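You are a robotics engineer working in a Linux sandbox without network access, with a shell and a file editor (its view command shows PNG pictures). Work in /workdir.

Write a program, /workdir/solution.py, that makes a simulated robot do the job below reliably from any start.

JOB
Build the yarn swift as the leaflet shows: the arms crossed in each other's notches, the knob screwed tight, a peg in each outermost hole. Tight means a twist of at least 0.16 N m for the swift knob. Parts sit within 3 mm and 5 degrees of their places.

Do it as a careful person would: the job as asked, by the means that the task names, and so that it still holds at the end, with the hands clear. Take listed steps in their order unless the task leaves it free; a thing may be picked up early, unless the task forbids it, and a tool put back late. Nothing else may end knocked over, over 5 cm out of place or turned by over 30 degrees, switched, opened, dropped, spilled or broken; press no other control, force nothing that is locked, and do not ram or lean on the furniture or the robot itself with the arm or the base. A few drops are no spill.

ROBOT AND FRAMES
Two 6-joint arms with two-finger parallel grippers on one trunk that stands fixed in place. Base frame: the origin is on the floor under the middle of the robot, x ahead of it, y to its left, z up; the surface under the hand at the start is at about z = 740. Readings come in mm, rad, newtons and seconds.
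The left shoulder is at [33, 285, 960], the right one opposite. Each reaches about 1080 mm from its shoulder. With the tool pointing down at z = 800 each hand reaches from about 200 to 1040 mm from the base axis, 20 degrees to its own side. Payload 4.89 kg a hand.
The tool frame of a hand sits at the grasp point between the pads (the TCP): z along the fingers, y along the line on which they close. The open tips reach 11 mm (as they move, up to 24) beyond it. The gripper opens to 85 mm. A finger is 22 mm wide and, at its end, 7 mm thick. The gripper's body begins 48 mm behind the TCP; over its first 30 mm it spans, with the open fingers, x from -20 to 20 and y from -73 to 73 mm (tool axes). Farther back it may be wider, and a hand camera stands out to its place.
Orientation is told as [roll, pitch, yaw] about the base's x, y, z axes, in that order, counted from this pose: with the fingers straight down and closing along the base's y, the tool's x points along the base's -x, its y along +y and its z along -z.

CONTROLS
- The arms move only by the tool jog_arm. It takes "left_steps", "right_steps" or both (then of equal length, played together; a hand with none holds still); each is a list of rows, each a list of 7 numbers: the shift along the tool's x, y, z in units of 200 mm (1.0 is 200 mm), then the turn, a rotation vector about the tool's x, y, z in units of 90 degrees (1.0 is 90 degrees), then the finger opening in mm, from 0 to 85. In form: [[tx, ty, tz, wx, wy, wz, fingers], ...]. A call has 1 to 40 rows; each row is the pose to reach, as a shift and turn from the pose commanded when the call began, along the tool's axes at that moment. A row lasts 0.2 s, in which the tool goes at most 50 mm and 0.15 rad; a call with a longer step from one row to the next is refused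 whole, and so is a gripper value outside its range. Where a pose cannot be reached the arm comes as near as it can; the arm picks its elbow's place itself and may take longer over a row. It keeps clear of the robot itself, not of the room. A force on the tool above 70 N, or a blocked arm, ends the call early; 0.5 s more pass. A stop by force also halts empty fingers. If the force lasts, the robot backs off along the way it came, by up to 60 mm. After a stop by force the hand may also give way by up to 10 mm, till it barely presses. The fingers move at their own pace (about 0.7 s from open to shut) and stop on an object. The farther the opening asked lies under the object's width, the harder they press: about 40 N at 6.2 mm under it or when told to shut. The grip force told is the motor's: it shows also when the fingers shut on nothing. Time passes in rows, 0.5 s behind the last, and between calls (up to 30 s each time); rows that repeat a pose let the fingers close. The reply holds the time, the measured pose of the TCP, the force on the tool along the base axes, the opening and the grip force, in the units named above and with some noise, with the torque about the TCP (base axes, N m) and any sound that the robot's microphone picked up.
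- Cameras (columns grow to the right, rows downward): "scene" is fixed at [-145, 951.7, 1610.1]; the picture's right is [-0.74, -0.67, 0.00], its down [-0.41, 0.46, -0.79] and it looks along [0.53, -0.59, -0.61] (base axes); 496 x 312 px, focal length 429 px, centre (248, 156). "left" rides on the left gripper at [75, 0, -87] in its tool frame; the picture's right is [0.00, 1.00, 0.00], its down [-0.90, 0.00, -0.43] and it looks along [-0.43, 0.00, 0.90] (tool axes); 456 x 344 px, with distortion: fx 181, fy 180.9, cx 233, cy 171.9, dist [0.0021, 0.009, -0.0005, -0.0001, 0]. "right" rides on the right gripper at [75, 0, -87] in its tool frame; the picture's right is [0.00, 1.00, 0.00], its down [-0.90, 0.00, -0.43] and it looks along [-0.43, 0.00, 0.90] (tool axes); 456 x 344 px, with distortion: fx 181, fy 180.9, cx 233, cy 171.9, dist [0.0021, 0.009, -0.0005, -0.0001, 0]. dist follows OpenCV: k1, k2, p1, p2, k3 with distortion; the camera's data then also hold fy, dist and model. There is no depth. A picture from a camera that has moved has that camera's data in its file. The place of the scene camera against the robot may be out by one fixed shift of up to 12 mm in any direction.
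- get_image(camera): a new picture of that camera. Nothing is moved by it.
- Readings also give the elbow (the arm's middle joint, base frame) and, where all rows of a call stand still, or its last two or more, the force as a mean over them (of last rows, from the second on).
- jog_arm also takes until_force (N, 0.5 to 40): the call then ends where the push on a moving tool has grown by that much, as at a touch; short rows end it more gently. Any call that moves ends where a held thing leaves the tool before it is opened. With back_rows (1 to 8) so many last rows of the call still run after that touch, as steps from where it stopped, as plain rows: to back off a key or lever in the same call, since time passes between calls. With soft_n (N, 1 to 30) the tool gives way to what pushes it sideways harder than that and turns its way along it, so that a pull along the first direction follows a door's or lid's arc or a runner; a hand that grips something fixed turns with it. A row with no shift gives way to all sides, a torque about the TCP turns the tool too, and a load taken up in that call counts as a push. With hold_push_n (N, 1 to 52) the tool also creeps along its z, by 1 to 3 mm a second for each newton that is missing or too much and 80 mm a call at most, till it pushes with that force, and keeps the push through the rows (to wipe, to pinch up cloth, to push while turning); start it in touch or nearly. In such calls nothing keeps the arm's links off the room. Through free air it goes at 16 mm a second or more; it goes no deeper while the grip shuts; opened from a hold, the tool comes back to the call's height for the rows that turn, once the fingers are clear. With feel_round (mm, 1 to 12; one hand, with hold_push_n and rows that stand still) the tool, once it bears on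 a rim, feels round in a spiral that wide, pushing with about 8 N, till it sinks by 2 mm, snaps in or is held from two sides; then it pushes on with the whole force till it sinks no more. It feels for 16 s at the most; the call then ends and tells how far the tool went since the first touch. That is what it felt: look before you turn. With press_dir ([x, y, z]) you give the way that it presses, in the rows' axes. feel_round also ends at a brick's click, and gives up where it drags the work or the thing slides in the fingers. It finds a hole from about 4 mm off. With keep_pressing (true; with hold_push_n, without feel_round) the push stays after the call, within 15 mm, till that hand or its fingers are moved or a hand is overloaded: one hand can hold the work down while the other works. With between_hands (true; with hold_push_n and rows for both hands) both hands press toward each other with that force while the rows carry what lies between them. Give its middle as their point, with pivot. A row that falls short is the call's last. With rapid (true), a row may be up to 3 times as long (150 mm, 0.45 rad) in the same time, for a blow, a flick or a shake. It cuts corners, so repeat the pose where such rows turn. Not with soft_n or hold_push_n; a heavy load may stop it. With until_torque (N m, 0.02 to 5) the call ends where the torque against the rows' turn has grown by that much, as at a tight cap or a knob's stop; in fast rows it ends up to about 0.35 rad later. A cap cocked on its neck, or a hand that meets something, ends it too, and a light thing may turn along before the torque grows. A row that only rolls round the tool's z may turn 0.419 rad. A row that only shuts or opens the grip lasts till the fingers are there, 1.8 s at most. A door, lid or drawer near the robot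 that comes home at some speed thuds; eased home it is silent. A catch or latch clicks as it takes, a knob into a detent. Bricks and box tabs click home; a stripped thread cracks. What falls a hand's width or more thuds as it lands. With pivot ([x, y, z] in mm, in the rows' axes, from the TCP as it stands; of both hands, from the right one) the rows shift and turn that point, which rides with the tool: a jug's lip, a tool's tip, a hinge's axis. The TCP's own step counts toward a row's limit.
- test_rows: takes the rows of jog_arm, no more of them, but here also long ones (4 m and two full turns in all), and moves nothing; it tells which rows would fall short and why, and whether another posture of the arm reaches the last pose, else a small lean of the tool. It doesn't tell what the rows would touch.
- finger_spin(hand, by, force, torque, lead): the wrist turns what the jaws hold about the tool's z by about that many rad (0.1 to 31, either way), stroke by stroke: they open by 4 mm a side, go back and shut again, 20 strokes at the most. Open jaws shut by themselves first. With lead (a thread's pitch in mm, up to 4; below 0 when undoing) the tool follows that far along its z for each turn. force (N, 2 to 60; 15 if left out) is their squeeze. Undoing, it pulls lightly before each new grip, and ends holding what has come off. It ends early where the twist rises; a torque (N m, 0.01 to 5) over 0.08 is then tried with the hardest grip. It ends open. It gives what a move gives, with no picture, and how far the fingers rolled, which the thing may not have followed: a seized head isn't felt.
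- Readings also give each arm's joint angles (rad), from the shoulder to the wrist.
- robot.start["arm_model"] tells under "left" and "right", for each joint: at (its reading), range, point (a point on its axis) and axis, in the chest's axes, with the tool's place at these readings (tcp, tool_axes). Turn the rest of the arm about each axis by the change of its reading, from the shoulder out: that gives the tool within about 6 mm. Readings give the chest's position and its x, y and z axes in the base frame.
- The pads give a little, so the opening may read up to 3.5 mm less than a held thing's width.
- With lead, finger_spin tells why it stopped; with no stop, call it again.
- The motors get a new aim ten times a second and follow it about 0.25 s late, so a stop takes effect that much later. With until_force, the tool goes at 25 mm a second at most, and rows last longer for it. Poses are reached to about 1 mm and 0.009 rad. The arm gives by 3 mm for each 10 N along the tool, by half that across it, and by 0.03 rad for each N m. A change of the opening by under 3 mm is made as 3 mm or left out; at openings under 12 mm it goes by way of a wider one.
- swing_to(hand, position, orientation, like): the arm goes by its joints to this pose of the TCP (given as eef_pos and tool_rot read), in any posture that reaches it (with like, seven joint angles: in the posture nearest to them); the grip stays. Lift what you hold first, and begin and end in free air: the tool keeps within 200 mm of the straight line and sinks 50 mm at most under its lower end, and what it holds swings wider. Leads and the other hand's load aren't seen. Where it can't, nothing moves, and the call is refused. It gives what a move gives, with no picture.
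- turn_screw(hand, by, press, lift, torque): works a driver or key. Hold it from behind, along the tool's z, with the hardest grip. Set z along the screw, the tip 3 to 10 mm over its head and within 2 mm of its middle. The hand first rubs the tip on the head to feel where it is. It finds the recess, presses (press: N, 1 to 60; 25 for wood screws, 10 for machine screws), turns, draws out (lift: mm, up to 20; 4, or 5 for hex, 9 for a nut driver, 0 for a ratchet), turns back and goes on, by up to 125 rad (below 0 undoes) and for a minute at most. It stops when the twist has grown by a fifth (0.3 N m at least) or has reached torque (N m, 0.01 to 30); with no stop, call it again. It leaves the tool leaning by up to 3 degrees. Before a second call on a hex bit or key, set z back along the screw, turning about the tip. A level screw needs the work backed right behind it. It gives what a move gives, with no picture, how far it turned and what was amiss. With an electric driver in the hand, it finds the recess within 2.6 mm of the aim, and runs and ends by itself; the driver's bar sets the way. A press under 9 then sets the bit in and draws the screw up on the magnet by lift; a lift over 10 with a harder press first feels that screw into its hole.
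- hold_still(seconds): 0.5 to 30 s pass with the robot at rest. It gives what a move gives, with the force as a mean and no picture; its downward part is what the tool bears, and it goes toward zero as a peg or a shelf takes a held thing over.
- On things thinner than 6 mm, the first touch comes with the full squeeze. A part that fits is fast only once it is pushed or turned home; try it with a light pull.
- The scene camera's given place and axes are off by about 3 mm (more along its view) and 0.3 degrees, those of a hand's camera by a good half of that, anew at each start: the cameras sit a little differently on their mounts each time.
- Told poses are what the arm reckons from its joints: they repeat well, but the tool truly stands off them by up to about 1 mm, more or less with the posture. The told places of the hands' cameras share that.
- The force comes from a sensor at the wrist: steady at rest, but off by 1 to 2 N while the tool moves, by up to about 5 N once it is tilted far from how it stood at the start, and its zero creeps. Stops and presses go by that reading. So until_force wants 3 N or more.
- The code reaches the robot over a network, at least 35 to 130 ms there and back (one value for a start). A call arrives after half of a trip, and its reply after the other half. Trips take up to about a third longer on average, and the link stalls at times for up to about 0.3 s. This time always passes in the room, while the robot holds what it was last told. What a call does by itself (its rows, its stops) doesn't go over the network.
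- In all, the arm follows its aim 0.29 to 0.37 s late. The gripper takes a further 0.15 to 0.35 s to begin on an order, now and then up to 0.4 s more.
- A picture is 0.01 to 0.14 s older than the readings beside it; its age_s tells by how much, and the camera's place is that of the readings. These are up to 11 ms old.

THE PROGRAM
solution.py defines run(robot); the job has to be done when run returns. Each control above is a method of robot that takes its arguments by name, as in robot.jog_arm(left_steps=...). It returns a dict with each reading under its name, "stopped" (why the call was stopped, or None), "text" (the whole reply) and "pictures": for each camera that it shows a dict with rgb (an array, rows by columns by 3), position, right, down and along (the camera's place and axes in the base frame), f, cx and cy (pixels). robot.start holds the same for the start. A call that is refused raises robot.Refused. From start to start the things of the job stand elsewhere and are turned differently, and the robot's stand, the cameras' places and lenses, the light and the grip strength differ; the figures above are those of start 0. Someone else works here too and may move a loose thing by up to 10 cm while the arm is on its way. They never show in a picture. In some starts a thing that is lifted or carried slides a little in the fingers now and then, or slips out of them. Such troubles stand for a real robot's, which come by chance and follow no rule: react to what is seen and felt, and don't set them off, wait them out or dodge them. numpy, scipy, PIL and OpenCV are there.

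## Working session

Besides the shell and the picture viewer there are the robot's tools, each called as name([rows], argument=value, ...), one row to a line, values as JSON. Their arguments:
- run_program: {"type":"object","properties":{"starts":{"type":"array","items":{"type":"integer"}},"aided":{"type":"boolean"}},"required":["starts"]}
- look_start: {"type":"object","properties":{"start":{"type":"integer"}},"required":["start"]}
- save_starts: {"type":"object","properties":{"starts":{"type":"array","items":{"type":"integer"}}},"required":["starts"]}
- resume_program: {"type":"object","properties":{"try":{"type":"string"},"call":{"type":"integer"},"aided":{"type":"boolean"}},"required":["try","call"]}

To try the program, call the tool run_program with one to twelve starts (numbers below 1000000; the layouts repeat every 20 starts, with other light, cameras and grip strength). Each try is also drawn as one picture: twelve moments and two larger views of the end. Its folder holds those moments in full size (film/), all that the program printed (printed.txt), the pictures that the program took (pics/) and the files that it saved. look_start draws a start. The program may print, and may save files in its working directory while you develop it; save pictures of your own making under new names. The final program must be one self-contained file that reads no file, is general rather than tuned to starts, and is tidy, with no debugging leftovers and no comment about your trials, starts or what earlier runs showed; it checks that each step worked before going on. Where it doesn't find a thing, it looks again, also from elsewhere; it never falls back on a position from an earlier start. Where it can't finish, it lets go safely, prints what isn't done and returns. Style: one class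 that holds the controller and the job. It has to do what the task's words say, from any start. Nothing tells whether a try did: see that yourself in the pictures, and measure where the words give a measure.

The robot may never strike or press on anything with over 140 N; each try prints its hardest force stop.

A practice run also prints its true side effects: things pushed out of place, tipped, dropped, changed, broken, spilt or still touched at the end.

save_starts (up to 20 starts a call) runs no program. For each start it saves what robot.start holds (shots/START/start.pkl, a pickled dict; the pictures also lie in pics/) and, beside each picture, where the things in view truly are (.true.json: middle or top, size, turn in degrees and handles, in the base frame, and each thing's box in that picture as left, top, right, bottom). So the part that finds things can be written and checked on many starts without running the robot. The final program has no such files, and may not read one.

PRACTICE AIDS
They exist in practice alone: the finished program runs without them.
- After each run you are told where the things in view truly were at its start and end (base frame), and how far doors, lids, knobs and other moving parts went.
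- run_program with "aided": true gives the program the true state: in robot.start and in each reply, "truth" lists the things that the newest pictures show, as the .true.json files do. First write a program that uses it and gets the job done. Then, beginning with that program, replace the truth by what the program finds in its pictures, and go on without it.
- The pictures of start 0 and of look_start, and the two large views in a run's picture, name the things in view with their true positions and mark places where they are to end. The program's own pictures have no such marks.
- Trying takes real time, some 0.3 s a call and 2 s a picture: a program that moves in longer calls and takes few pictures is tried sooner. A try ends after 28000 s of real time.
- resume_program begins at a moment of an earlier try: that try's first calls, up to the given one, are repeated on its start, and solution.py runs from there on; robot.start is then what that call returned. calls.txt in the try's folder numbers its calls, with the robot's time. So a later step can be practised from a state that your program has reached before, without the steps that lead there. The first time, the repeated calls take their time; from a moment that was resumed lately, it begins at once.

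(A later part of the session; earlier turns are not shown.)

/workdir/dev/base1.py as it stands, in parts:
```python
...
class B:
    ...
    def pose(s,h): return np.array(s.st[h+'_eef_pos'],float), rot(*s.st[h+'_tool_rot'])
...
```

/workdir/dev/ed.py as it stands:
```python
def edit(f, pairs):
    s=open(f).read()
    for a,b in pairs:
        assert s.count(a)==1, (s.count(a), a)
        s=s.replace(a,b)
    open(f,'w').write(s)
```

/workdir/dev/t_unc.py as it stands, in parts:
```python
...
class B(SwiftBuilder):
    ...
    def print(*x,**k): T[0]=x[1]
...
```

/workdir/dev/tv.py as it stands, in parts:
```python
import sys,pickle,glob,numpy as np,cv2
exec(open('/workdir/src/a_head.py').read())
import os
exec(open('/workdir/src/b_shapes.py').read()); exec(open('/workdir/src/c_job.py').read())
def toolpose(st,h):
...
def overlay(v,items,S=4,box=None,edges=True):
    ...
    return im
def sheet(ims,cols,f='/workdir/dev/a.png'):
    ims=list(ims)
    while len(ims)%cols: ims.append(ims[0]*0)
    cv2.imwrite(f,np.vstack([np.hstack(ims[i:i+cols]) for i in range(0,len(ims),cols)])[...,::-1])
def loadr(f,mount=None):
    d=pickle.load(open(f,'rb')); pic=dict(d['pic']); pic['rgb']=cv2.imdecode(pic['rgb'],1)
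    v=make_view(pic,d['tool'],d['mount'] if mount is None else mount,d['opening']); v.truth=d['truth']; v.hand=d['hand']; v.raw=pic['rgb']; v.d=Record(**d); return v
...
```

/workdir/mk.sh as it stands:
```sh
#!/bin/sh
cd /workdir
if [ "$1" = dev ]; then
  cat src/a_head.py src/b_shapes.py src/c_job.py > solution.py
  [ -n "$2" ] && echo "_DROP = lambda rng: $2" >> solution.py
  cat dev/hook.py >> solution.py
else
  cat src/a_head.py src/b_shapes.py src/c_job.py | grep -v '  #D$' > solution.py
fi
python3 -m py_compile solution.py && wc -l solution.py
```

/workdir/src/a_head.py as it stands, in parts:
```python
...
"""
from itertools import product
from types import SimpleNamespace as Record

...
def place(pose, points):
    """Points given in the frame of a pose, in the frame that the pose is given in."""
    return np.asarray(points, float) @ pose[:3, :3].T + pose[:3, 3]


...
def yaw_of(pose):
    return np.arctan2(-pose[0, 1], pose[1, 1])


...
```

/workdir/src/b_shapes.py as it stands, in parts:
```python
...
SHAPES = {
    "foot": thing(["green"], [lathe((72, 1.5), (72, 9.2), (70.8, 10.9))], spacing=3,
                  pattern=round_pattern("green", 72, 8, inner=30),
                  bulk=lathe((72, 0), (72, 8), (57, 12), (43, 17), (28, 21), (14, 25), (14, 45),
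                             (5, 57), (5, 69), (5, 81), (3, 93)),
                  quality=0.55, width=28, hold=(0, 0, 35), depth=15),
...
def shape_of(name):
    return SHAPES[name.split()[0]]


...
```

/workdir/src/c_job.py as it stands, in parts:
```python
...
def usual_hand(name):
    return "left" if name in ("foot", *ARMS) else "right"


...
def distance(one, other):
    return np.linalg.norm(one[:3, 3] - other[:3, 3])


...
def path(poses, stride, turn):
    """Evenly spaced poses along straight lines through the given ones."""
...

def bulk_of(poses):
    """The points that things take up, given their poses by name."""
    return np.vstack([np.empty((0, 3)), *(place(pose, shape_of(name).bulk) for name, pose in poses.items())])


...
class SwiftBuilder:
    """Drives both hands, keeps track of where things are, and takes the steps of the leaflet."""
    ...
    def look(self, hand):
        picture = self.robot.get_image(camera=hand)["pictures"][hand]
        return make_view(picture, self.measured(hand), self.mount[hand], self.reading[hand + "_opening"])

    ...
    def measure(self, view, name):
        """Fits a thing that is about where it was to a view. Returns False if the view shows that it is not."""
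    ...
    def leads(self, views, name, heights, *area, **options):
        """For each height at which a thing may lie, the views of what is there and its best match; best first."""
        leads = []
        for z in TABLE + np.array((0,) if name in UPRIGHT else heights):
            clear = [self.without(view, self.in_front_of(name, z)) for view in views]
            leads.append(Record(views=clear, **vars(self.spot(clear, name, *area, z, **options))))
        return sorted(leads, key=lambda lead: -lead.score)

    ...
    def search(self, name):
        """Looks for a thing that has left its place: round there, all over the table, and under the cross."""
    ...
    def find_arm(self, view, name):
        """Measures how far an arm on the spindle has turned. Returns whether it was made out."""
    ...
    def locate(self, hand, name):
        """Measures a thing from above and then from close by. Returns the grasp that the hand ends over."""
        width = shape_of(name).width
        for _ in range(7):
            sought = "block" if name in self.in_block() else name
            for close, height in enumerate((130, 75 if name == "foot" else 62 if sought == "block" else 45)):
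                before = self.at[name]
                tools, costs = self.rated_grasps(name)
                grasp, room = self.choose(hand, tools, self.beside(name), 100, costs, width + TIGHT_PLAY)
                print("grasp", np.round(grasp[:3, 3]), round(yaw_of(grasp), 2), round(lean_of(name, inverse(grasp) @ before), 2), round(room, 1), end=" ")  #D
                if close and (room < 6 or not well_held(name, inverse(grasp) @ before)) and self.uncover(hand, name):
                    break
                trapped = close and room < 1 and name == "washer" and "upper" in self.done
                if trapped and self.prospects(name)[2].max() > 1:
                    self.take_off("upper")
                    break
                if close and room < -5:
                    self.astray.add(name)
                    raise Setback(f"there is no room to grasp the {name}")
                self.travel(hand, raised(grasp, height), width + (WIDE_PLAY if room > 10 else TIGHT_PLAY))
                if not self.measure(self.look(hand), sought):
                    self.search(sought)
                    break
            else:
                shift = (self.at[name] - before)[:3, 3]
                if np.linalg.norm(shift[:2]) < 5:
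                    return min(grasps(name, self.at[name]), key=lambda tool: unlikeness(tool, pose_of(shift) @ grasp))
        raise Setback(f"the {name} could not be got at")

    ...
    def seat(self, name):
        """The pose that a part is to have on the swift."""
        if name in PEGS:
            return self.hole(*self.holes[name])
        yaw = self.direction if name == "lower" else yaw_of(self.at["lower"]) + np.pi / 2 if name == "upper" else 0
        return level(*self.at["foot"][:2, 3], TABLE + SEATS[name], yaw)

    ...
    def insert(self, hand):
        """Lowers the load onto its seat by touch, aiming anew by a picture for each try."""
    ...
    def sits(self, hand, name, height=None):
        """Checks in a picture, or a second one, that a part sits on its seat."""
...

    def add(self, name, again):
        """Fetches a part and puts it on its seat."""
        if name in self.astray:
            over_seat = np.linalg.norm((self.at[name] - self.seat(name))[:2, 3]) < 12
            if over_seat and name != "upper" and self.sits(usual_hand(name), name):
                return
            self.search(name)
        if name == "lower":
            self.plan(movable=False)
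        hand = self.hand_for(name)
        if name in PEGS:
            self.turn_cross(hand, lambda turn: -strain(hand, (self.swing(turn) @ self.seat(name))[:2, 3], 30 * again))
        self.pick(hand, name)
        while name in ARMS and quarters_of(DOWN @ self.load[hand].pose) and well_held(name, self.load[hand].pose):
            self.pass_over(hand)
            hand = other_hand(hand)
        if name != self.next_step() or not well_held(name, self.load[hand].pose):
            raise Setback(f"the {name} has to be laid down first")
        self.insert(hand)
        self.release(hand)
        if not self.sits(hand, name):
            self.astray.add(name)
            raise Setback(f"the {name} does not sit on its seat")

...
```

```bash
cd /workdir && python3 - <<'EOF'
import sys; sys.path.insert(0,'/workdir/dev')
from ed import edit
edit('/workdir/src/a_head.py',[('''from itertools import product
''','''from contextlib import suppress
from itertools import product
''')])
edit('/workdir/src/c_job.py',[
('''    def add(self, name, again):
        """Fetches a part and puts it on its seat."""
        if name in self.astray:
            over_seat = np.linalg.norm((self.at[name] - self.seat(name))[:2, 3]) < 12
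            if over_seat and name != "upper" and self.sits(usual_hand(name), name):
                return
            self.search(name)
''','''    def recover(self, name):
        """Finds a part that has gone astray. Returns whether it has fallen right onto its seat."""
        with suppress(Setback):
            if np.linalg.norm((self.at[name] - self.seat(name))[:2, 3]) < 12 and self.sits(usual_hand(name), name):
                return True
        if "foot" in self.astray:
            self.search("foot")
        self.search(name)
        return distance(self.at[name], self.seat(name)) < 4 and self.sits(usual_hand(name), name)

    def add(self, name, again):
        """Fetches a part and puts it on its seat."""
        if name in self.astray and self.recover(name):
            return
'''),
])
EOF
cat > dev/t_x.py <<'EOF'
import sys; exec(open('/workdir/dev/tv.py').read())
d='/workdir/runs/022_start98'
V=[loadr(f'{d}/v{n:03d}.pkl') for n in (33,34,35,36)]; D=V[1].d
b=SwiftBuilder.__new__(SwiftBuilder); b.at=dict(D.at); b.astray=set(D.astray); b.done=set(D.done); b.table=D.table; b.wall=1100
print(b.astray,b.done,np.degrees(yaw_of(b.at['lower'])))
b.find_arm(V[0],'lower'); print(np.degrees(yaw_of(b.at['lower'])),[(t['centre'],t.get('turn')) for t in V[1].truth if 'arm' in t['name']])
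for l in b.leads(V[1:],'upper',(0, 9, 18, 36, 57, 66, 75),(653,-109),60): print(l.pose[:3,3],np.degrees(yaw_of(l.pose)),l.score)
sheet([overlay(v,[(SHAPES['lower'],b.at['lower'])],1,edges=False) for v in V],4)
EOF
python3 dev/t_x.py
```

```text
{'upper'} {'foot', 'bush', 'lower'} 54.97096679624678
lower seen [-0.4 -0.3  0.3] -16.2 0.93
38.78918198331433 [([657.0, -108.0, 806.0], None), ([597.0, 85.0, 755.0], None)]
[ 599. -160.  806.] 48.00000000000001 0.09118799865245819
[638. -49. 758.] 118.00000000000001 0.08346147835254669
[653. -49. 797.] 132.0 0.08301279693841934
[644. -49. 776.] 124.0 0.08144529908895493
[ 602. -163.  815.] 43.99999999999999 0.08039938658475876
[623. -49. 749.] 112.0 0.07715098559856415
[614. -49. 740.] 108.0 0.07531210035085678
```

View /workdir/dev/a.png

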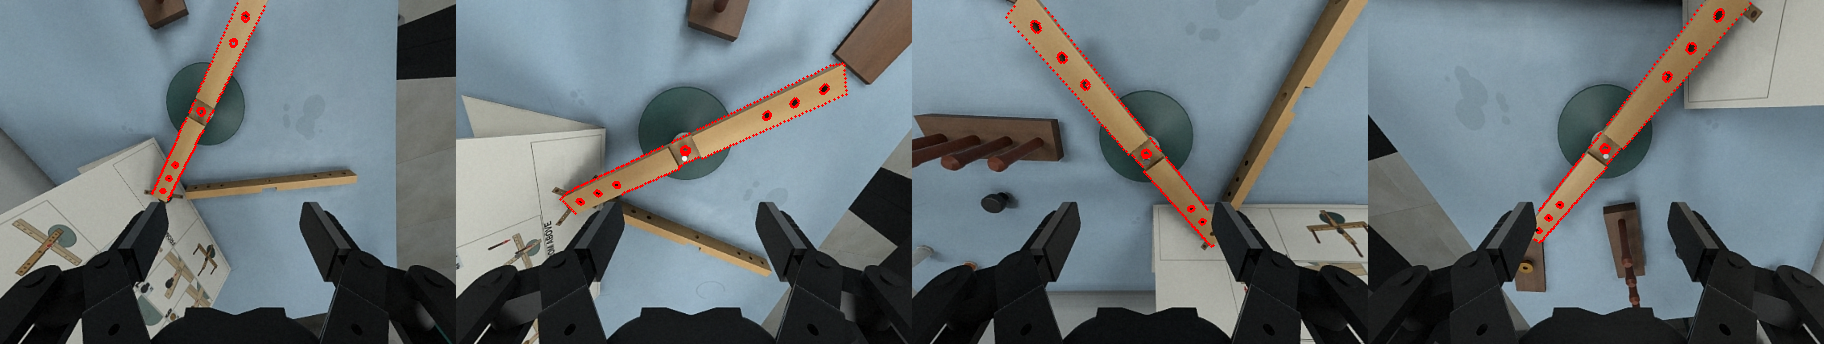

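```bash
cd /workdir && ./mk.sh dev '{"until": "washer", **{n: (lambda u: u if u > 0.6 else 0.6 + 0.6 * u)(rng.uniform(0.1,0.9)) for n in ("lower","upper")}}'
```

```text
1731 solution.py
```

run_program(starts=[145,149,151,166,167,179,180,182,186,187,198,199], aided=true)

```text
start 145: the program ran to its end; ended at 310 s after 247 calls; force stops 0; side effects: none; picture: runs/033_start145/film.png
truly, at the start (base frame, mm): swift foot middle [578.0, 30.0, 786.0], turned -164.0 degrees; bearing bush middle [520.0, -204.0, 754.0], turned -54.0 degrees; swift arm middle [675.0, 221.0, 749.0], turned -175.0 degrees; swift arm middle [672.0, 313.0, 749.0], turned 8.0 degrees; brass washer middle [501.0, -303.0, 758.0], turned -88.0 degrees; yarn peg middle [741.0, -180.0, 799.0], turned -93.0 degrees; yarn peg middle [739.0, -225.0, 799.0], turned -93.0 degrees; yarn peg middle [736.0, -270.0, 799.0], turned -93.0 degrees; yarn peg middle [734.0, -315.0, 799.0], turned -93.0 degrees; swift knob middle [489.0, -123.0, 754.0], turned 84.0 degrees; yarn peg block middle [738.0, -247.0, 751.0], turned -93.0 degrees; fittings board middle [501.0, -303.0, 748.0], turned -88.0 degrees
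truly, at the end (base frame, mm): swift foot middle [578.0, 30.0, 786.0], turned -164.0 degrees; swift arm middle [578.0, 30.0, 806.0], turned -148.0 degrees; swift arm middle [578.0, 30.0, 806.0], turned -56.0 degrees; brass washer middle [501.0, -303.0, 758.0], turned -88.0 degrees; yarn peg middle [741.0, -180.0, 799.0], turned -93.0 degrees; yarn peg middle [739.0, -225.0, 799.0], turned -93.0 degrees; yarn peg middle [736.0, -270.0, 799.0], turned -93.0 degrees; yarn peg middle [734.0, -315.0, 799.0], turned -93.0 degrees; swift knob middle [489.0, -123.0, 754.0], turned 84.0 degrees
lower the lower is not in the fingers | lower the lower has to be laid down first | upper the upper is not in the fingers END t 310.4 4

start 149: the program ran to its end; ended at 434 s after 324 calls; force stops 0; side effects: none; picture: runs/033_start149/film.png
truly, at the start (base frame, mm): swift foot middle [654.0, 8.0, 786.0], turned -178.0 degrees; bearing bush middle [521.0, 69.0, 746.0], turned 97.0 degrees; swift arm middle [526.0, 185.0, 749.0], turned 172.0 degrees; swift arm middle [670.0, 291.0, 749.0], turned 3.0 degrees; brass washer middle [417.0, -341.0, 758.0], turned -108.0 degrees; yarn peg middle [620.0, -216.0, 799.0], turned -114.0 degrees; yarn peg middle [602.0, -257.0, 799.0], turned -114.0 degrees; yarn peg middle [583.0, -298.0, 799.0], turned -114.0 degrees; yarn peg middle [565.0, -339.0, 799.0], turned -114.0 degrees; swift knob middle [540.0, -130.0, 754.0], turned -112.0 degrees; yarn peg block middle [593.0, -277.0, 751.0], turned -114.0 degrees; fittings board middle [417.0, -341.0, 748.0], turned -108.0 degrees; leaflet middle [885.0, -25.0, 873.0], turned -100.0 degrees; cotton reel middle [896.0, -570.0, 768.0], turned -90.0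 degrees
truly, at the end (base frame, mm): swift foot middle [614.0, -12.0, 786.0], turned 152.0 degrees; bearing bush middle [614.0, -13.0, 791.0], turned 111.0 degrees; swift arm middle [614.0, -12.0, 806.0], turned -157.0 degrees; swift arm middle [614.0, -13.0, 806.0], turned -67.0 degrees; brass washer middle [417.0, -341.0, 758.0], turned -108.0 degrees; yarn peg middle [620.0, -216.0, 799.0], turned -114.0 degrees; yarn peg middle [602.0, -257.0, 799.0], turned -114.0 degrees; yarn peg middle [583.0, -298.0, 799.0], turned -114.0 degrees; yarn peg middle [565.0, -339.0, 799.0], turned -114.0 degrees; swift knob middle [540.0, -130.0, 754.0], turned -112.0 degrees; fittings board middle [417.0, -341.0, 748.0], turned -108.0 degrees
lower the lower is not in the fingers | upper the upper is not in the fingers | upper the upper has to be laid down first END t 434.0 4

start 151: the program ran to its end; ended at 290 s after 256 calls; force stops 0; side effects: none; picture: runs/033_start151/film.png
truly, at the start (base frame, mm): swift foot middle [638.0, 60.0, 786.0], turned 160.0 degrees; bearing bush middle [662.0, -104.0, 746.0], turned 173.0 degrees; swift arm middle [583.0, 212.0, 749.0], turned -172.0 degrees; swift arm middle [725.0, 323.0, 749.0], turned 5.0 degrees; brass washer middle [492.0, -247.0, 758.0], turned -117.0 degrees; yarn peg middle [712.0, -245.0, 799.0], turned -95.0 degrees; yarn peg middle [708.0, -290.0, 799.0], turned -95.0 degrees; yarn peg middle [704.0, -335.0, 799.0], turned -95.0 degrees; yarn peg middle [701.0, -380.0, 799.0], turned -95.0 degrees; swift knob middle [621.0, -410.0, 754.0], turned 70.0 degrees; yarn peg block middle [706.0, -313.0, 751.0], turned -95.0 degrees; leaflet middle [900.0, -47.0, 873.0],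 turned -91.0 degrees
truly, at the end (base frame, mm): swift foot middle [609.0, 50.0, 786.0], turned 84.0 degrees; swift arm middle [609.0, 50.0, 806.0], turned 175.0 degrees; swift arm middle [609.0, 50.0, 806.0], turned 85.0 degrees; brass washer middle [492.0, -247.0, 758.0], turned -117.0 degrees; yarn peg middle [712.0, -245.0, 799.0], turned -95.0 degrees; yarn peg middle [708.0, -290.0, 799.0], turned -95.0 degrees; yarn peg middle [704.0, -335.0, 799.0], turned -95.0 degrees; yarn peg middle [701.0, -380.0, 799.0], turned -95.0 degrees; swift knob middle [621.0, -410.0, 754.0], turned 70.0 degrees
lower the lower is not in the fingers | upper the upper is not in the fingers | upper the upper has to be laid down first END t 290.1 4

start 166: the program ran to its end; ended at 314 s after 242 calls; force stops 0; side effects: none; picture: runs/033_start166/film.png
truly, at the start (base frame, mm): 
truly, at the end (base frame, mm): swift foot middle [453.0, 68.0, 786.0], turned 117.0 degrees; swift arm middle [453.0, 68.0, 806.0], turned 3.0 degrees; swift arm middle [453.0, 68.0, 806.0], turned -87.0 degrees; brass washer middle [341.0, -175.0, 758.0], turned -74.0 degrees; yarn peg middle [584.0, -90.0, 799.0], turned -91.0 degrees; yarn peg middle [583.0, -135.0, 799.0], turned -91.0 degrees; yarn peg middle [583.0, -180.0, 799.0], turned -91.0 degrees; yarn peg middle [582.0, -225.0, 799.0], turned -91.0 degrees; swift knob middle [450.0, -251.0, 754.0], turned 170.0 degrees
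lower the lower is not in the fingers | upper the upper is not in the fingers | upper the upper has to be laid down first END t 313.8 4

start 167: the program ran to its end; ended at 296 s after 251 calls; force stops 0; side effects: none; picture: runs/033_start167/film.png
truly, at the start (base frame, mm): 
truly, at the end (base frame, mm): swift foot middle [599.0, 44.0, 786.0], turned -23.0 degrees; swift arm middle [599.0, 44.0, 806.0], turned 75.0 degrees; swift arm middle [599.0, 44.0, 806.0], turned -15.0 degrees; brass washer middle [486.0, -235.0, 758.0], turned -55.0 degrees; yarn peg middle [684.0, -114.0, 799.0], turned -89.0 degrees; yarn peg middle [685.0, -159.0, 799.0], turned -89.0 degrees; yarn peg middle [686.0, -204.0, 799.0], turned -89.0 degrees; yarn peg middle [687.0, -249.0, 799.0], turned -89.0 degrees; swift knob middle [490.0, -383.0, 754.0], turned 100.0 degrees
lower the lower is not in the fingers | upper the upper is not in the fingers | upper the upper has to be laid down first END t 296.3 4

start 179: the program ran to its end; ended at 252 s after 198 calls; force stops 0; side effects: none; picture: runs/033_start179/film.png
truly, at the start (base frame, mm): 
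truly, at the end (base frame, mm): swift foot middle [588.0, -48.0, 786.0], turned 11.0 degrees; swift arm middle [588.0, -48.0, 806.0], turned -105.0 degrees; swift arm middle [588.0, -48.0, 806.0], turned -15.0 degrees; brass washer middle [461.0, -351.0, 758.0], turned -84.0 degrees; yarn peg middle [687.0, -331.0, 799.0], turned -69.0 degrees; yarn peg middle [703.0, -373.0, 799.0], turned -69.0 degrees; yarn peg middle [719.0, -415.0, 799.0], turned -69.0 degrees; yarn peg middle [734.0, -458.0, 799.0], turned -69.0 degrees; swift knob middle [420.0, -251.0, 762.0], turned -153.0 degrees; fittings board middle [461.0, -351.0, 748.0], turned -84.0 degrees
lower the lower is not in the fingers | upper the upper is not in the fingers END t 251.7 4

start 180: the program ran to its end; ended at 503 s after 403 calls; force stops 0; side effects: none; picture: runs/033_start180/film.png
truly, at the start (base frame, mm): 
truly, at the end (base frame, mm): swift foot middle [585.0, 77.0, 786.0], turned 121.0 degrees; swift arm middle [585.0, 78.0, 806.0], turned 84.0 degrees; swift arm middle [585.0, 77.0, 806.0], turned -5.0 degrees; brass washer middle [428.0, -228.0, 758.0], turned -116.0 degrees; yarn peg middle [672.0, -167.0, 799.0], turned -98.0 degrees; yarn peg middle [666.0, -212.0, 799.0], turned -98.0 degrees; yarn peg middle [660.0, -256.0, 799.0], turned -98.0 degrees; yarn peg middle [653.0, -301.0, 799.0], turned -98.0 degrees; swift knob middle [580.0, -187.0, 754.0], turned -9.0 degrees
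lower the lower is not in the fingers | lower the lower has to be laid down first | upper the upper is not in the fingers | upper the upper has to be laid down first END t 503.2 4

start 182: the program ran to its end; ended at 189 s after 163 calls; force stops 0; side effects: none; picture: runs/033_start182/film.png
truly, at the start (base frame, mm): 
truly, at the end (base frame, mm): swift foot middle [656.0, -29.0, 786.0], turned 14.0 degrees; bearing bush middle [656.0, -29.0, 791.0], turned 14.0 degrees; swift arm middle [656.0, -30.0, 806.0], turned -106.0 degrees; swift arm middle [656.0, -29.0, 806.0], turned -17.0 degrees; brass washer middle [583.0, -354.0, 758.0], turned -91.0 degrees; yarn peg middle [735.0, -214.0, 799.0], turned -100.0 degrees; yarn peg middle [727.0, -258.0, 799.0], turned -100.0 degrees; yarn peg middle [719.0, -302.0, 799.0], turned -100.0 degrees; yarn peg middle [711.0, -347.0, 799.0], turned -100.0 degrees; swift knob middle [564.0, -547.0, 754.0], turned 68.0 degrees
lower the lower is not in the fingers | upper the upper is not in the fingers END t 189.3 4

start 186: the program ran to its end; ended at 305 s after 259 calls; force stops 0; side effects: none; picture: runs/033_start186/film.png
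truly, at the start (base frame, mm): 
truly, at the end (base frame, mm): swift foot middle [387.0, 24.0, 786.0], turned 117.0 degrees; swift arm middle [387.0, 24.0, 806.0], turned 43.0 degrees; swift arm middle [387.0, 24.0, 806.0], turned 133.0 degrees; brass washer middle [342.0, -175.0, 758.0], turned -74.0 degrees; yarn peg middle [584.0, -90.0, 799.0], turned -91.0 degrees; yarn peg middle [583.0, -135.0, 799.0], turned -91.0 degrees; yarn peg middle [583.0, -180.0, 799.0], turned -91.0 degrees; yarn peg middle [582.0, -225.0, 799.0], turned -91.0 degrees; swift knob middle [450.0, -251.0, 754.0], turned 170.0 degrees
lower the lower is not in the fingers | upper the upper is not in the fingers END t 305.2 4

start 187: the program ran to its end; ended at 453 s after 340 calls; force stops 0; side effects: none; picture: runs/033_start187/film.png
truly, at the start (base frame, mm): 
truly, at the end (base frame, mm): swift foot middle [600.0, 44.0, 786.0], turned -24.0 degrees; swift arm middle [600.0, 44.0, 806.0], turned 73.0 degrees; swift arm middle [599.0, 44.0, 806.0], turned 163.0 degrees; brass washer middle [486.0, -235.0, 758.0], turned -55.0 degrees; yarn peg middle [684.0, -114.0, 799.0], turned -89.0 degrees; yarn peg middle [685.0, -159.0, 799.0], turned -89.0 degrees; yarn peg middle [686.0, -204.0, 799.0], turned -89.0 degrees; yarn peg middle [687.0, -249.0, 799.0], turned -89.0 degrees; swift knob middle [490.0, -383.0, 754.0], turned 100.0 degrees
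lower the lower is not in the fingers | lower the lower has to be laid down first | upper the upper is not in the fingers END t 453.0 4

start 198: the program ran to its end; ended at 2648 s after 1678 calls; force stops 0; side effects: none; picture: runs/033_start198/film.png
truly, at the start (base frame, mm): 
truly, at the end (base frame, mm): swift foot middle [658.0, -108.0, 786.0], turned -145.0 degrees; bearing bush middle [658.0, -108.0, 791.0], turned -170.0 degrees; swift arm middle [658.0, -107.0, 808.0], turned -128.0 degrees; swift arm middle [615.0, -7.0, 794.0], turned -16.0 degrees; brass washer middle [432.0, -346.0, 758.0], turned -108.0 degrees; yarn peg middle [655.0, -265.0, 799.0], turned -92.0 degrees; yarn peg middle [653.0, -310.0, 799.0], turned -92.0 degrees; yarn peg middle [651.0, -355.0, 799.0], turned -92.0 degrees; yarn peg middle [650.0, -400.0, 799.0], turned -92.0 degrees; swift knob middle [765.0, -371.0, 754.0], turned -136.0 degrees; fittings board middle [432.0, -346.0, 748.0], turned -108.0 degrees
lower the lower is not in the fingers | lower the lower is not in the fingers | lower the lower has to be laid down first | upper the upper is not in the fingers | upper the upper could not be got at | upper the upper could not be got at | upper the upper could not be got at | upper the upper could not be got at | upper the upper could not be got at | upper the upper could not be got at | upper the upper could not be got at END t 2648.3 3

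start 199: the program ran to its end; ended at 357 s after 305 calls; force stops 0; side effects: none; picture: runs/033_start199/film.png
truly, at the start (base frame, mm): 
truly, at the end (base frame, mm): swift foot middle [588.0, -48.0, 786.0], turned 11.0 degrees; bearing bush middle [588.0, -48.0, 791.0], turned -122.0 degrees; swift arm middle [588.0, -48.0, 806.0], turned 180.0 degrees; swift arm middle [588.0, -48.0, 806.0], turned -91.0 degrees; brass washer middle [461.0, -351.0, 758.0], turned -84.0 degrees; yarn peg middle [687.0, -331.0, 799.0], turned -69.0 degrees; yarn peg middle [703.0, -373.0, 799.0], turned -69.0 degrees; yarn peg middle [719.0, -415.0, 799.0], turned -69.0 degrees; yarn peg middle [734.0, -458.0, 799.0], turned -69.0 degrees; swift knob middle [420.0, -251.0, 762.0], turned -153.0 degrees; fittings board middle [461.0, -351.0, 748.0], turned -84.0 degrees
lower the lower is not in the fingers | upper the upper is not in the fingers | upper the upper has to be laid down first | upper the upper has to be laid down first END t 356.9 4
```

```bash
cd /workdir && grep -n -A13 "DROP upper" runs/033_start198/log.txt | cut -c1-200; N=$(grep -A13 "DROP upper" runs/033_start198/log.txt | grep -m1 "upper measured" | grep -o 'v[0-9]*[lr]c' | tr -dc '0-9\n' | tail -1); cat > dev/t_x.py <<EOF
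import sys; exec(open('/workdir/dev/tv.py').read())
d='/workdir/runs/033_start198'
V=[loadr(f'{d}/v{n:03d}.pkl') for n in ($N-2,$N-1,$N)]; D=V[2].d
sheet([overlay(v,[(SHAPES['upper'],D.at['upper'])],1.3) for v in V],3)
EOF
python3 dev/t_x.py
```

```text
62:  DROP upper 12 16
63-SETBACK upper the upper is not in the fingers
64--- upper t 347.1 call 267
65-v52lc271 foot seen [ 657.6 -108.4] 0.98
66-lower seen [-0.3 -0.8  2.3] -3.0 0.85
67-upper sits [ 1.2 -0.4  1.7] 0.0 0.19
68-v53lc275 foot seen [ 657.6 -108.6] 1.0
69-lower seen [-0.3 -0.   3.2] -0.1 1.0
70-upper sits [1.  1.7 1.5] 0.7 0.08
71-v54rc281 v55rc285 lower seen [-1.3  1.3  1.9] -0.1 0.72
72-stage near upper searched [631. -22. 812.] 0.77
73-v56rc289 v57rc293 v58rc297 upper identified [615.5  -8.5 785.1] [-0.16  0.28  0.95] 0.93
74-grasp [641. -14. 815.] -0.28 -0.0 27.1 v59lc304 upper measured [617.9 -10.1 783.2] 0.79
75-v60rc310 v61rc314 lower seen [ 0.1 -0.7 -2.4] 0.7 0.72
```

View /workdir/dev/a.png

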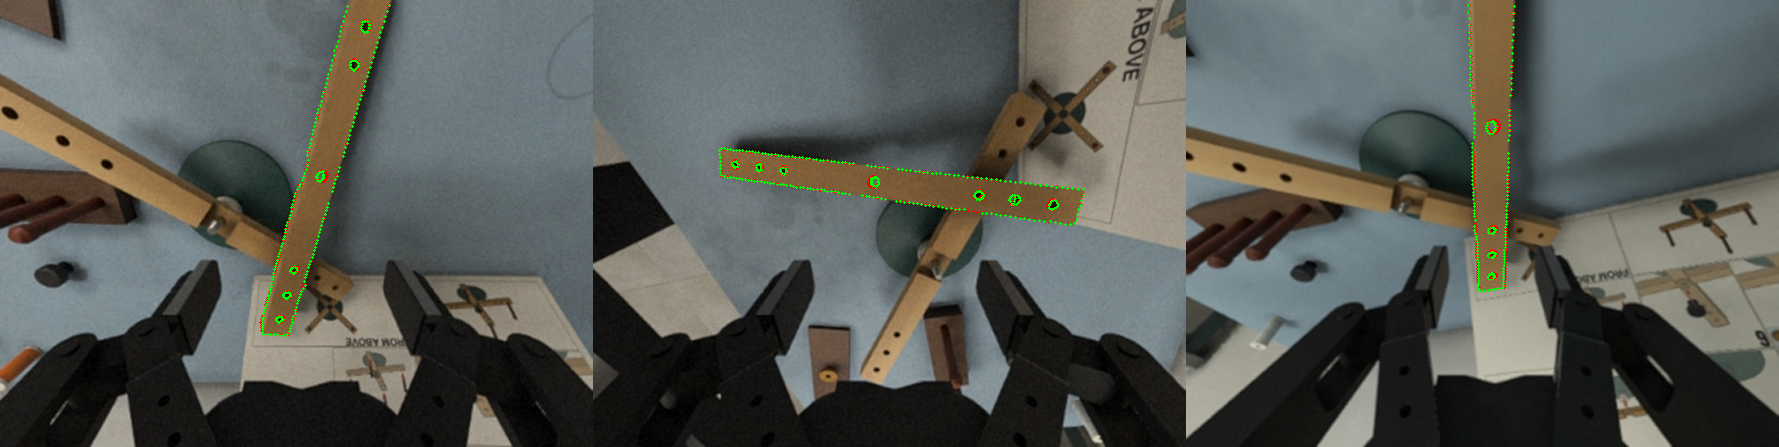

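```bash
cd /workdir && python3 - <<'EOF'
import sys; sys.path.insert(0,'/workdir/dev')
from ed import edit
edit('/workdir/src/c_job.py',[
('''        width = shape_of(name).width
        for _ in range(7):
''','''        width, confirmed = shape_of(name).width, False
        for _ in range(7):
'''),
('''                if not self.measure(self.look(hand), sought):
                    self.search(sought)
                    break
''','''                if not self.measure(self.look(hand), sought) and not confirmed:
                    self.search(sought)
                    confirmed = np.linalg.norm(middle_of(name, self.at[name]) - middle_of(name, before)) < 4
                    break
'''),
('''def bulk_of(poses):
''','''def middle_of(name, pose):
    return place(pose, shape_of(name).middle)


def bulk_of(poses):
'''),
])
EOF
./mk.sh dev '{"until": "washer", **{n: (lambda u: u if u > 0.6 else 0.6 + 0.6 * u)(rng.uniform(0.1,0.9)) for n in ("lower","upper")}}'
```

```text
1736 solution.py
```

run_program(starts=[198,200,202,206,207,218,219,220,222,226,227,238], aided=true)

```text
start 198: the program ran to its end; ended at 582 s after 416 calls; force stops 0; side effects: none; picture: runs/034_start198/film.png
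truly, at the start (base frame, mm): 
truly, at the end (base frame, mm): swift foot middle [658.0, -108.0, 786.0], turned -145.0 degrees; swift arm middle [658.0, -109.0, 806.0], turned 53.0 degrees; swift arm middle [657.0, -109.0, 806.0], turned -37.0 degrees; brass washer middle [432.0, -346.0, 758.0], turned -108.0 degrees; yarn peg middle [655.0, -265.0, 799.0], turned -92.0 degrees; yarn peg middle [653.0, -310.0, 799.0], turned -92.0 degrees; yarn peg middle [651.0, -355.0, 799.0], turned -92.0 degrees; yarn peg middle [650.0, -400.0, 799.0], turned -92.0 degrees; swift knob middle [765.0, -371.0, 754.0], turned -136.0 degrees; fittings board middle [432.0, -346.0, 748.0], turned -108.0 degrees
lower the lower is not in the fingers | lower the lower has to be laid down first | lower the lower has to be laid down first | upper the upper is not in the fingers END t 581.9 4

start 200: the program ran to its end; ended at 239 s after 208 calls; force stops 0; side effects: none; picture: runs/034_start200/film.png
truly, at the start (base frame, mm): 
truly, at the end (base frame, mm): swift foot middle [541.0, 119.0, 786.0], turned 151.0 degrees; swift arm middle [541.0, 119.0, 806.0], turned 2.0 degrees; swift arm middle [541.0, 119.0, 806.0], turned 92.0 degrees; brass washer middle [428.0, -229.0, 758.0], turned -116.0 degrees; yarn peg middle [672.0, -167.0, 799.0], turned -98.0 degrees; yarn peg middle [666.0, -212.0, 799.0], turned -98.0 degrees; swift knob middle [580.0, -187.0, 754.0], turned -9.0 degrees
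lower the lower is not in the fingers | upper the upper is not in the fingers END t 239.0 4

start 202: the program ran to its end; ended at 471 s after 330 calls; force stops 0; side effects: none; picture: runs/034_start202/film.png
truly, at the start (base frame, mm): 
truly, at the end (base frame, mm): swift foot middle [656.0, -30.0, 786.0], turned -29.0 degrees; swift arm middle [656.0, -30.0, 806.0], turned -110.0 degrees; swift arm middle [656.0, -30.0, 806.0], turned -20.0 degrees; brass washer middle [583.0, -354.0, 758.0], turned -90.0 degrees; yarn peg middle [735.0, -214.0, 799.0], turned -100.0 degrees; yarn peg middle [727.0, -258.0, 799.0], turned -100.0 degrees; yarn peg middle [719.0, -302.0, 799.0], turned -100.0 degrees; yarn peg middle [711.0, -346.0, 799.0], turned -100.0 degrees; swift knob middle [564.0, -547.0, 754.0], turned 68.0 degrees
lower the lower is not in the fingers | upper the upper is not in the fingers | upper the upper has to be laid down first | upper the upper has to be laid down first END t 471.1 4

start 206: the program ran to its end; ended at 491 s after 374 calls; force stops 0; side effects: none; picture: runs/034_start206/film.png
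truly, at the start (base frame, mm): 
truly, at the end (base frame, mm): swift foot middle [453.0, 68.0, 786.0], turned 117.0 degrees; swift arm middle [453.0, 68.0, 806.0], turned 85.0 degrees; swift arm middle [453.0, 68.0, 806.0], turned -5.0 degrees; brass washer middle [341.0, -175.0, 758.0], turned -74.0 degrees; yarn peg middle [584.0, -90.0, 799.0], turned -91.0 degrees; yarn peg middle [583.0, -135.0, 799.0], turned -91.0 degrees; yarn peg middle [583.0, -180.0, 799.0], turned -91.0 degrees; yarn peg middle [582.0, -225.0, 799.0], turned -91.0 degrees; swift knob middle [450.0, -251.0, 754.0], turned 170.0 degrees
lower the lower is not in the fingers | lower the lower has to be laid down first | upper the upper is not in the fingers | upper the upper has to be laid down first END t 491.3 4

start 207: the program ran to its end; ended at 318 s after 251 calls; force stops 0; side effects: none; picture: runs/034_start207/film.png
truly, at the start (base frame, mm): 
truly, at the end (base frame, mm): swift foot middle [600.0, 44.0, 786.0], turned -25.0 degrees; swift arm middle [600.0, 44.0, 806.0], turned 76.0 degrees; swift arm middle [600.0, 44.0, 806.0], turned -14.0 degrees; brass washer middle [486.0, -235.0, 758.0], turned -55.0 degrees; yarn peg middle [684.0, -114.0, 799.0], turned -89.0 degrees; yarn peg middle [685.0, -159.0, 799.0], turned -89.0 degrees; yarn peg middle [686.0, -204.0, 799.0], turned -89.0 degrees; yarn peg middle [687.0, -249.0, 799.0], turned -89.0 degrees; swift knob middle [490.0, -383.0, 754.0], turned 100.0 degrees
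lower the lower is not in the fingers | upper the upper is not in the fingers | upper the upper has to be laid down first END t 317.6 4

start 218: the program ran to its end; ended at 238 s after 190 calls; force stops 0; side effects: none; picture: runs/034_start218/film.png
truly, at the start (base frame, mm): 
truly, at the end (base frame, mm): swift foot middle [658.0, -108.0, 786.0], turned -145.0 degrees; swift arm middle [658.0, -109.0, 806.0], turned 55.0 degrees; swift arm middle [658.0, -109.0, 806.0], turned -36.0 degrees; brass washer middle [432.0, -346.0, 758.0], turned -108.0 degrees; yarn peg middle [655.0, -265.0, 799.0], turned -92.0 degrees; yarn peg middle [653.0, -310.0, 799.0], turned -92.0 degrees; yarn peg middle [651.0, -355.0, 799.0], turned -92.0 degrees; yarn peg middle [650.0, -400.0, 799.0], turned -92.0 degrees; swift knob middle [765.0, -371.0, 754.0], turned -136.0 degrees; fittings board middle [432.0, -346.0, 748.0], turned -108.0 degrees
lower the lower is not in the fingers | upper the upper is not in the fingers END t 237.9 4

start 219: the program ran to its end; ended at 334 s after 249 calls; force stops 0; side effects: none; picture: runs/034_start219/film.png
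truly, at the start (base frame, mm): 
truly, at the end (base frame, mm): swift foot middle [589.0, -48.0, 786.0], turned 11.0 degrees; bearing bush middle [589.0, -48.0, 791.0], turned -121.0 degrees; swift arm middle [588.0, -48.0, 806.0], turned -165.0 degrees; swift arm middle [589.0, -48.0, 806.0], turned -75.0 degrees; brass washer middle [461.0, -351.0, 758.0], turned -84.0 degrees; yarn peg middle [687.0, -331.0, 799.0], turned -69.0 degrees; yarn peg middle [703.0, -373.0, 799.0], turned -69.0 degrees; yarn peg middle [719.0, -415.0, 799.0], turned -69.0 degrees; yarn peg middle [734.0, -458.0, 799.0], turned -69.0 degrees; swift knob middle [420.0, -251.0, 762.0], turned -153.0 degrees; fittings board middle [461.0, -351.0, 748.0], turned -84.0 degrees
lower the lower is not in the fingers | lower the lower has to be laid down first | upper the upper is not in the fingers END t 334.3 4

start 220: the program ran to its end; ended at 185 s after 164 calls; force stops 0; side effects: none; picture: runs/034_start220/film.png
truly, at the start (base frame, mm): 
truly, at the end (base frame, mm): swift foot middle [541.0, 119.0, 786.0], turned 121.0 degrees; swift arm middle [541.0, 120.0, 806.0], turned 1.0 degrees; swift arm middle [541.0, 119.0, 806.0], turned 91.0 degrees; brass washer middle [428.0, -229.0, 758.0], turned -116.0 degrees; yarn peg middle [672.0, -167.0, 799.0], turned -98.0 degrees; yarn peg middle [666.0, -212.0, 799.0], turned -98.0 degrees; swift knob middle [580.0, -187.0, 754.0], turned -9.0 degrees
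lower the lower is not in the fingers | upper the upper is not in the fingers END t 185.1 4

start 222: the program ran to its end; ended at 621 s after 441 calls; force stops 0; side effects: none; picture: runs/034_start222/film.png
truly, at the start (base frame, mm): 
truly, at the end (base frame, mm): swift foot middle [656.0, -29.0, 786.0], turned 44.0 degrees; swift arm middle [656.0, -29.0, 806.0], turned 71.0 degrees; swift arm middle [656.0, -29.0, 806.0], turned -19.0 degrees; brass washer middle [583.0, -354.0, 758.0], turned -90.0 degrees; yarn peg middle [735.0, -214.0, 799.0], turned -100.0 degrees; yarn peg middle [727.0, -258.0, 799.0], turned -100.0 degrees; yarn peg middle [719.0, -302.0, 799.0], turned -100.0 degrees; yarn peg middle [711.0, -346.0, 799.0], turned -100.0 degrees; swift knob middle [564.0, -547.0, 754.0], turned 68.0 degrees
lower the lower is not in the fingers | lower the lower has to be laid down first | upper the upper is not in the fingers | upper the upper has to be laid down first | upper the upper has to be laid down first END t 620.7 4

start 226: the program ran to its end; ended at 429 s after 329 calls; force stops 0; side effects: none; picture: runs/034_start226/film.png
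truly, at the start (base frame, mm): 
truly, at the end (base frame, mm): swift foot middle [453.0, 68.0, 786.0], turned 117.0 degrees; swift arm middle [453.0, 68.0, 806.0], turned -95.0 degrees; swift arm middle [453.0, 68.0, 806.0], turned -5.0 degrees; brass washer middle [341.0, -175.0, 758.0], turned -74.0 degrees; yarn peg middle [588.0, -91.0, 799.0], turned -92.0 degrees; yarn peg middle [586.0, -136.0, 799.0], turned -92.0 degrees; yarn peg middle [584.0, -181.0, 799.0], turned -92.0 degrees; yarn peg middle [583.0, -226.0, 799.0], turned -92.0 degrees; swift knob middle [450.0, -251.0, 754.0], turned 170.0 degrees
lower the lower is not in the fingers | lower the lower has to be laid down first | lower the lower has to be laid down first | upper the upper is not in the fingers END t 428.7 4

start 227: the program ran to its end; ended at 221 s after 197 calls; force stops 0; side effects: none; picture: runs/034_start227/film.png
truly, at the start (base frame, mm): 
truly, at the end (base frame, mm): swift foot middle [600.0, 44.0, 786.0], turned -24.0 degrees; swift arm middle [600.0, 44.0, 806.0], turned 74.0 degrees; swift arm middle [600.0, 44.0, 806.0], turned -17.0 degrees; brass washer middle [486.0, -235.0, 758.0], turned -55.0 degrees; yarn peg middle [684.0, -114.0, 799.0], turned -89.0 degrees; yarn peg middle [685.0, -159.0, 799.0], turned -89.0 degrees; swift knob middle [490.0, -383.0, 754.0], turned 100.0 degrees
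bush the fingers did not get hold of the bush | lower the lower is not in the fingers | upper the upper is not in the fingers END t 220.9 4

start 238: the program ran to its end; ended at 224 s after 175 calls; force stops 0; side effects: none; picture: runs/034_start238/film.png
truly, at the start (base frame, mm): 
truly, at the end (base frame, mm): swift foot middle [658.0, -108.0, 786.0], turned -145.0 degrees; swift arm middle [658.0, -109.0, 806.0], turned 55.0 degrees; swift arm middle [658.0, -109.0, 806.0], turned -35.0 degrees; brass washer middle [432.0, -346.0, 758.0], turned -108.0 degrees; yarn peg middle [655.0, -265.0, 799.0], turned -92.0 degrees; yarn peg middle [653.0, -310.0, 799.0], turned -92.0 degrees; yarn peg middle [651.0, -355.0, 799.0], turned -92.0 degrees; yarn peg middle [650.0, -400.0, 799.0], turned -92.0 degrees; fittings board middle [432.0, -346.0, 748.0], turned -108.0 degrees
lower the lower is not in the fingers | upper the upper is not in the fingers END t 223.7 4
```

```bash
cd /workdir; grep -A7 -- "-- bush" runs/034_start227/log.txt | head -9 | cut -c1-150; for s in 198 202 222 226; do echo == $s; grep -B4 "laid down first" runs/034_start$s/log.txt | grep "grasp\|SETB\|ident" | sed 's/v[0-9]*[lr]c[0-9]* //g' | cut -c1-120 | awk '/grasp/{g=$0;next}{print g; print}' | grep -v SETB; grep identified runs/034_start$s/log.txt | sed 's/v[0-9]*[lr]c[0-9]* //g' | cut -c1-80; done
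```

```text
-- bush t 103.8 call 90
grasp [ 612. -366.  766.] 1.31 -0.0 36.8 v23rc95 bush measured [ 612.6 -363.9  738.3] 0.75
grasp [ 612. -364.  765.] -0.0 0.0 36.5 v24rc99 bush measured [ 612.9 -363.9  740.3] 0.9
SETBACK bush the fingers did not get hold of the bush
-- bush t 123.6 call 104
v25rc108 v26rc112 stage near bush searched [ 645. -412.  740.] 0.99
v27rc116 v28rc120 v29rc124 bush identified [ 645.  -411.9  740.7] [-0. -0.  1.] 0.77
grasp [ 645. -412.  766.] -1.31 -0.0 60.9 v30rc129 bush measured [ 645.3 -412.8  738.5] 0.77
grasp [ 645. -412.  765.] -0.0 -0.0 78.8 v31rc133 bush measured [ 645.4 -411.8  740. ] 0.91
== 198

lower identified [627.3 -14.2 758. ] [-0.  0. -1.] 0.85
grasp [667.  16. 766.] -2.46 -0.0 22.1 lower measured [628.2 -15.4 758. ] 0.84
grasp [416. 102. 766.] -1.05 0.0 100.0 lower measured [441.2  58.2 758. ] 0.95
lower identified [627.3 -14.  758. ] [-0.  0. -1.] 0.86
lower identified [627.3 -14.2 758. ] [-0.  0. -1.] 0.85
lower identified [442.1  58.6 758. ] [ 0.  0. -1.] 0.86
lower identified [501.2  60.4 739.9] [0. 0. 1.] 0.92
upper identified [616.   -6.1 786.1] [-0.15  0.28  0.95] 0.91
upper identified [616.2  -6.1 786.2] [-0.15  0.28  0.95] 0.91
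== 202

upper identified [655.7 -28.1 819.7] [-0.01 -0.14 -0.99] 0.91
grasp [607. -14. 824.] -0.33 -0.0 24.2 upper measured [655.3 -28.7 819.3] 0.99
grasp [607. -14. 824.] -0.33 -0.0 24.2 upper measured [655.3 -28.7 819.3] 0.99
upper identified [560.  210.3 757.3] [ 0.  0. -1.] 0.88
grasp [510. 210. 766.] 0.0 0.0 100.0 upper measured [560.4 210.4 757.3] 0.95
upper identified [655.7 -28.1 819.7] [-0.01 -0.14 -0.99] 0.91
upper identified [560.  210.3 757.3] [ 0.  0. -1.] 0.88
upper identified [559.8 150.5 740. ] [0. 0. 1.] 0.9
== 222
grasp [614.  70. 766.] -2.12 -0.0 5.4 lower measured [588.7  27.4 758. ] 0.97
grasp [614.  70. 766.] -2.12 -0.0 5.4 lower measured [588.7  27.4 758. ] 0.97
upper identified [664.7  -3.  824. ] [ 0. -0. -1.] 0.99
grasp [618.  14. 833.] -0.33 0.0 23.6 upper measured [665.3  -2.2 824. ] 0.96
grasp [618.  14. 833.] -0.33 0.0 23.6 upper measured [665.3  -2.2 824. ] 0.96
upper identified [530.3 119.8 757.8] [-0.  0. -1.] 0.99
grasp [530. 169. 766.] -1.57 -0.0 96.7 upper measured [530.4 119.7 757.8] 0.98
lower identified [589.3  26.9 758. ] [ 0. -0. -1.] 0.87
lower identified [531.4 120.2 740. ] [0. 0. 1.] 0.86
upper identified [664.7  -3.  824. ] [ 0. -0. -1.] 0.99
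upper identified [530.3 119.8 757.8] [-0.  0. -1.] 0.99
upper identified [529.3 119.8 740. ] [0. 0. 1.] 0.98
== 226
grasp [538. 170. 766.] -1.56 -0.0 32.0 lower measured [538.   70.  757.6] 0.96
grasp [420. 270. 766.] -0.0 -0.0 82.8 lower measured [470.1 269.4 757.4] 0.96
lower identified [538.6  70.7 757.6] [-0.  0. -1.] 0.94
lower identified [469.5 269.7 757.4] [ 0. -0. -1.] 0.81
lower identified [379.6 239.6 739.1] [-0.  0.  1.] 0.84
upper identified [468.8 163.2 799.8] [0.33 0.07 0.94] 0.89
```

```bash
cd /workdir && cp src/c_job.py dev/c_job_034.py && cp src/a_head.py dev/a_head_034.py && cp src/b_shapes.py dev/b_shapes_034.py && ./mk.sh dev '{str(n): rng.uniform(0.2, 0.95) for n in rng.choice(["bush", "washer", "knob", "peg 2", "peg 4"], 2, replace=False)}'
```

```text
1736 solution.py
```

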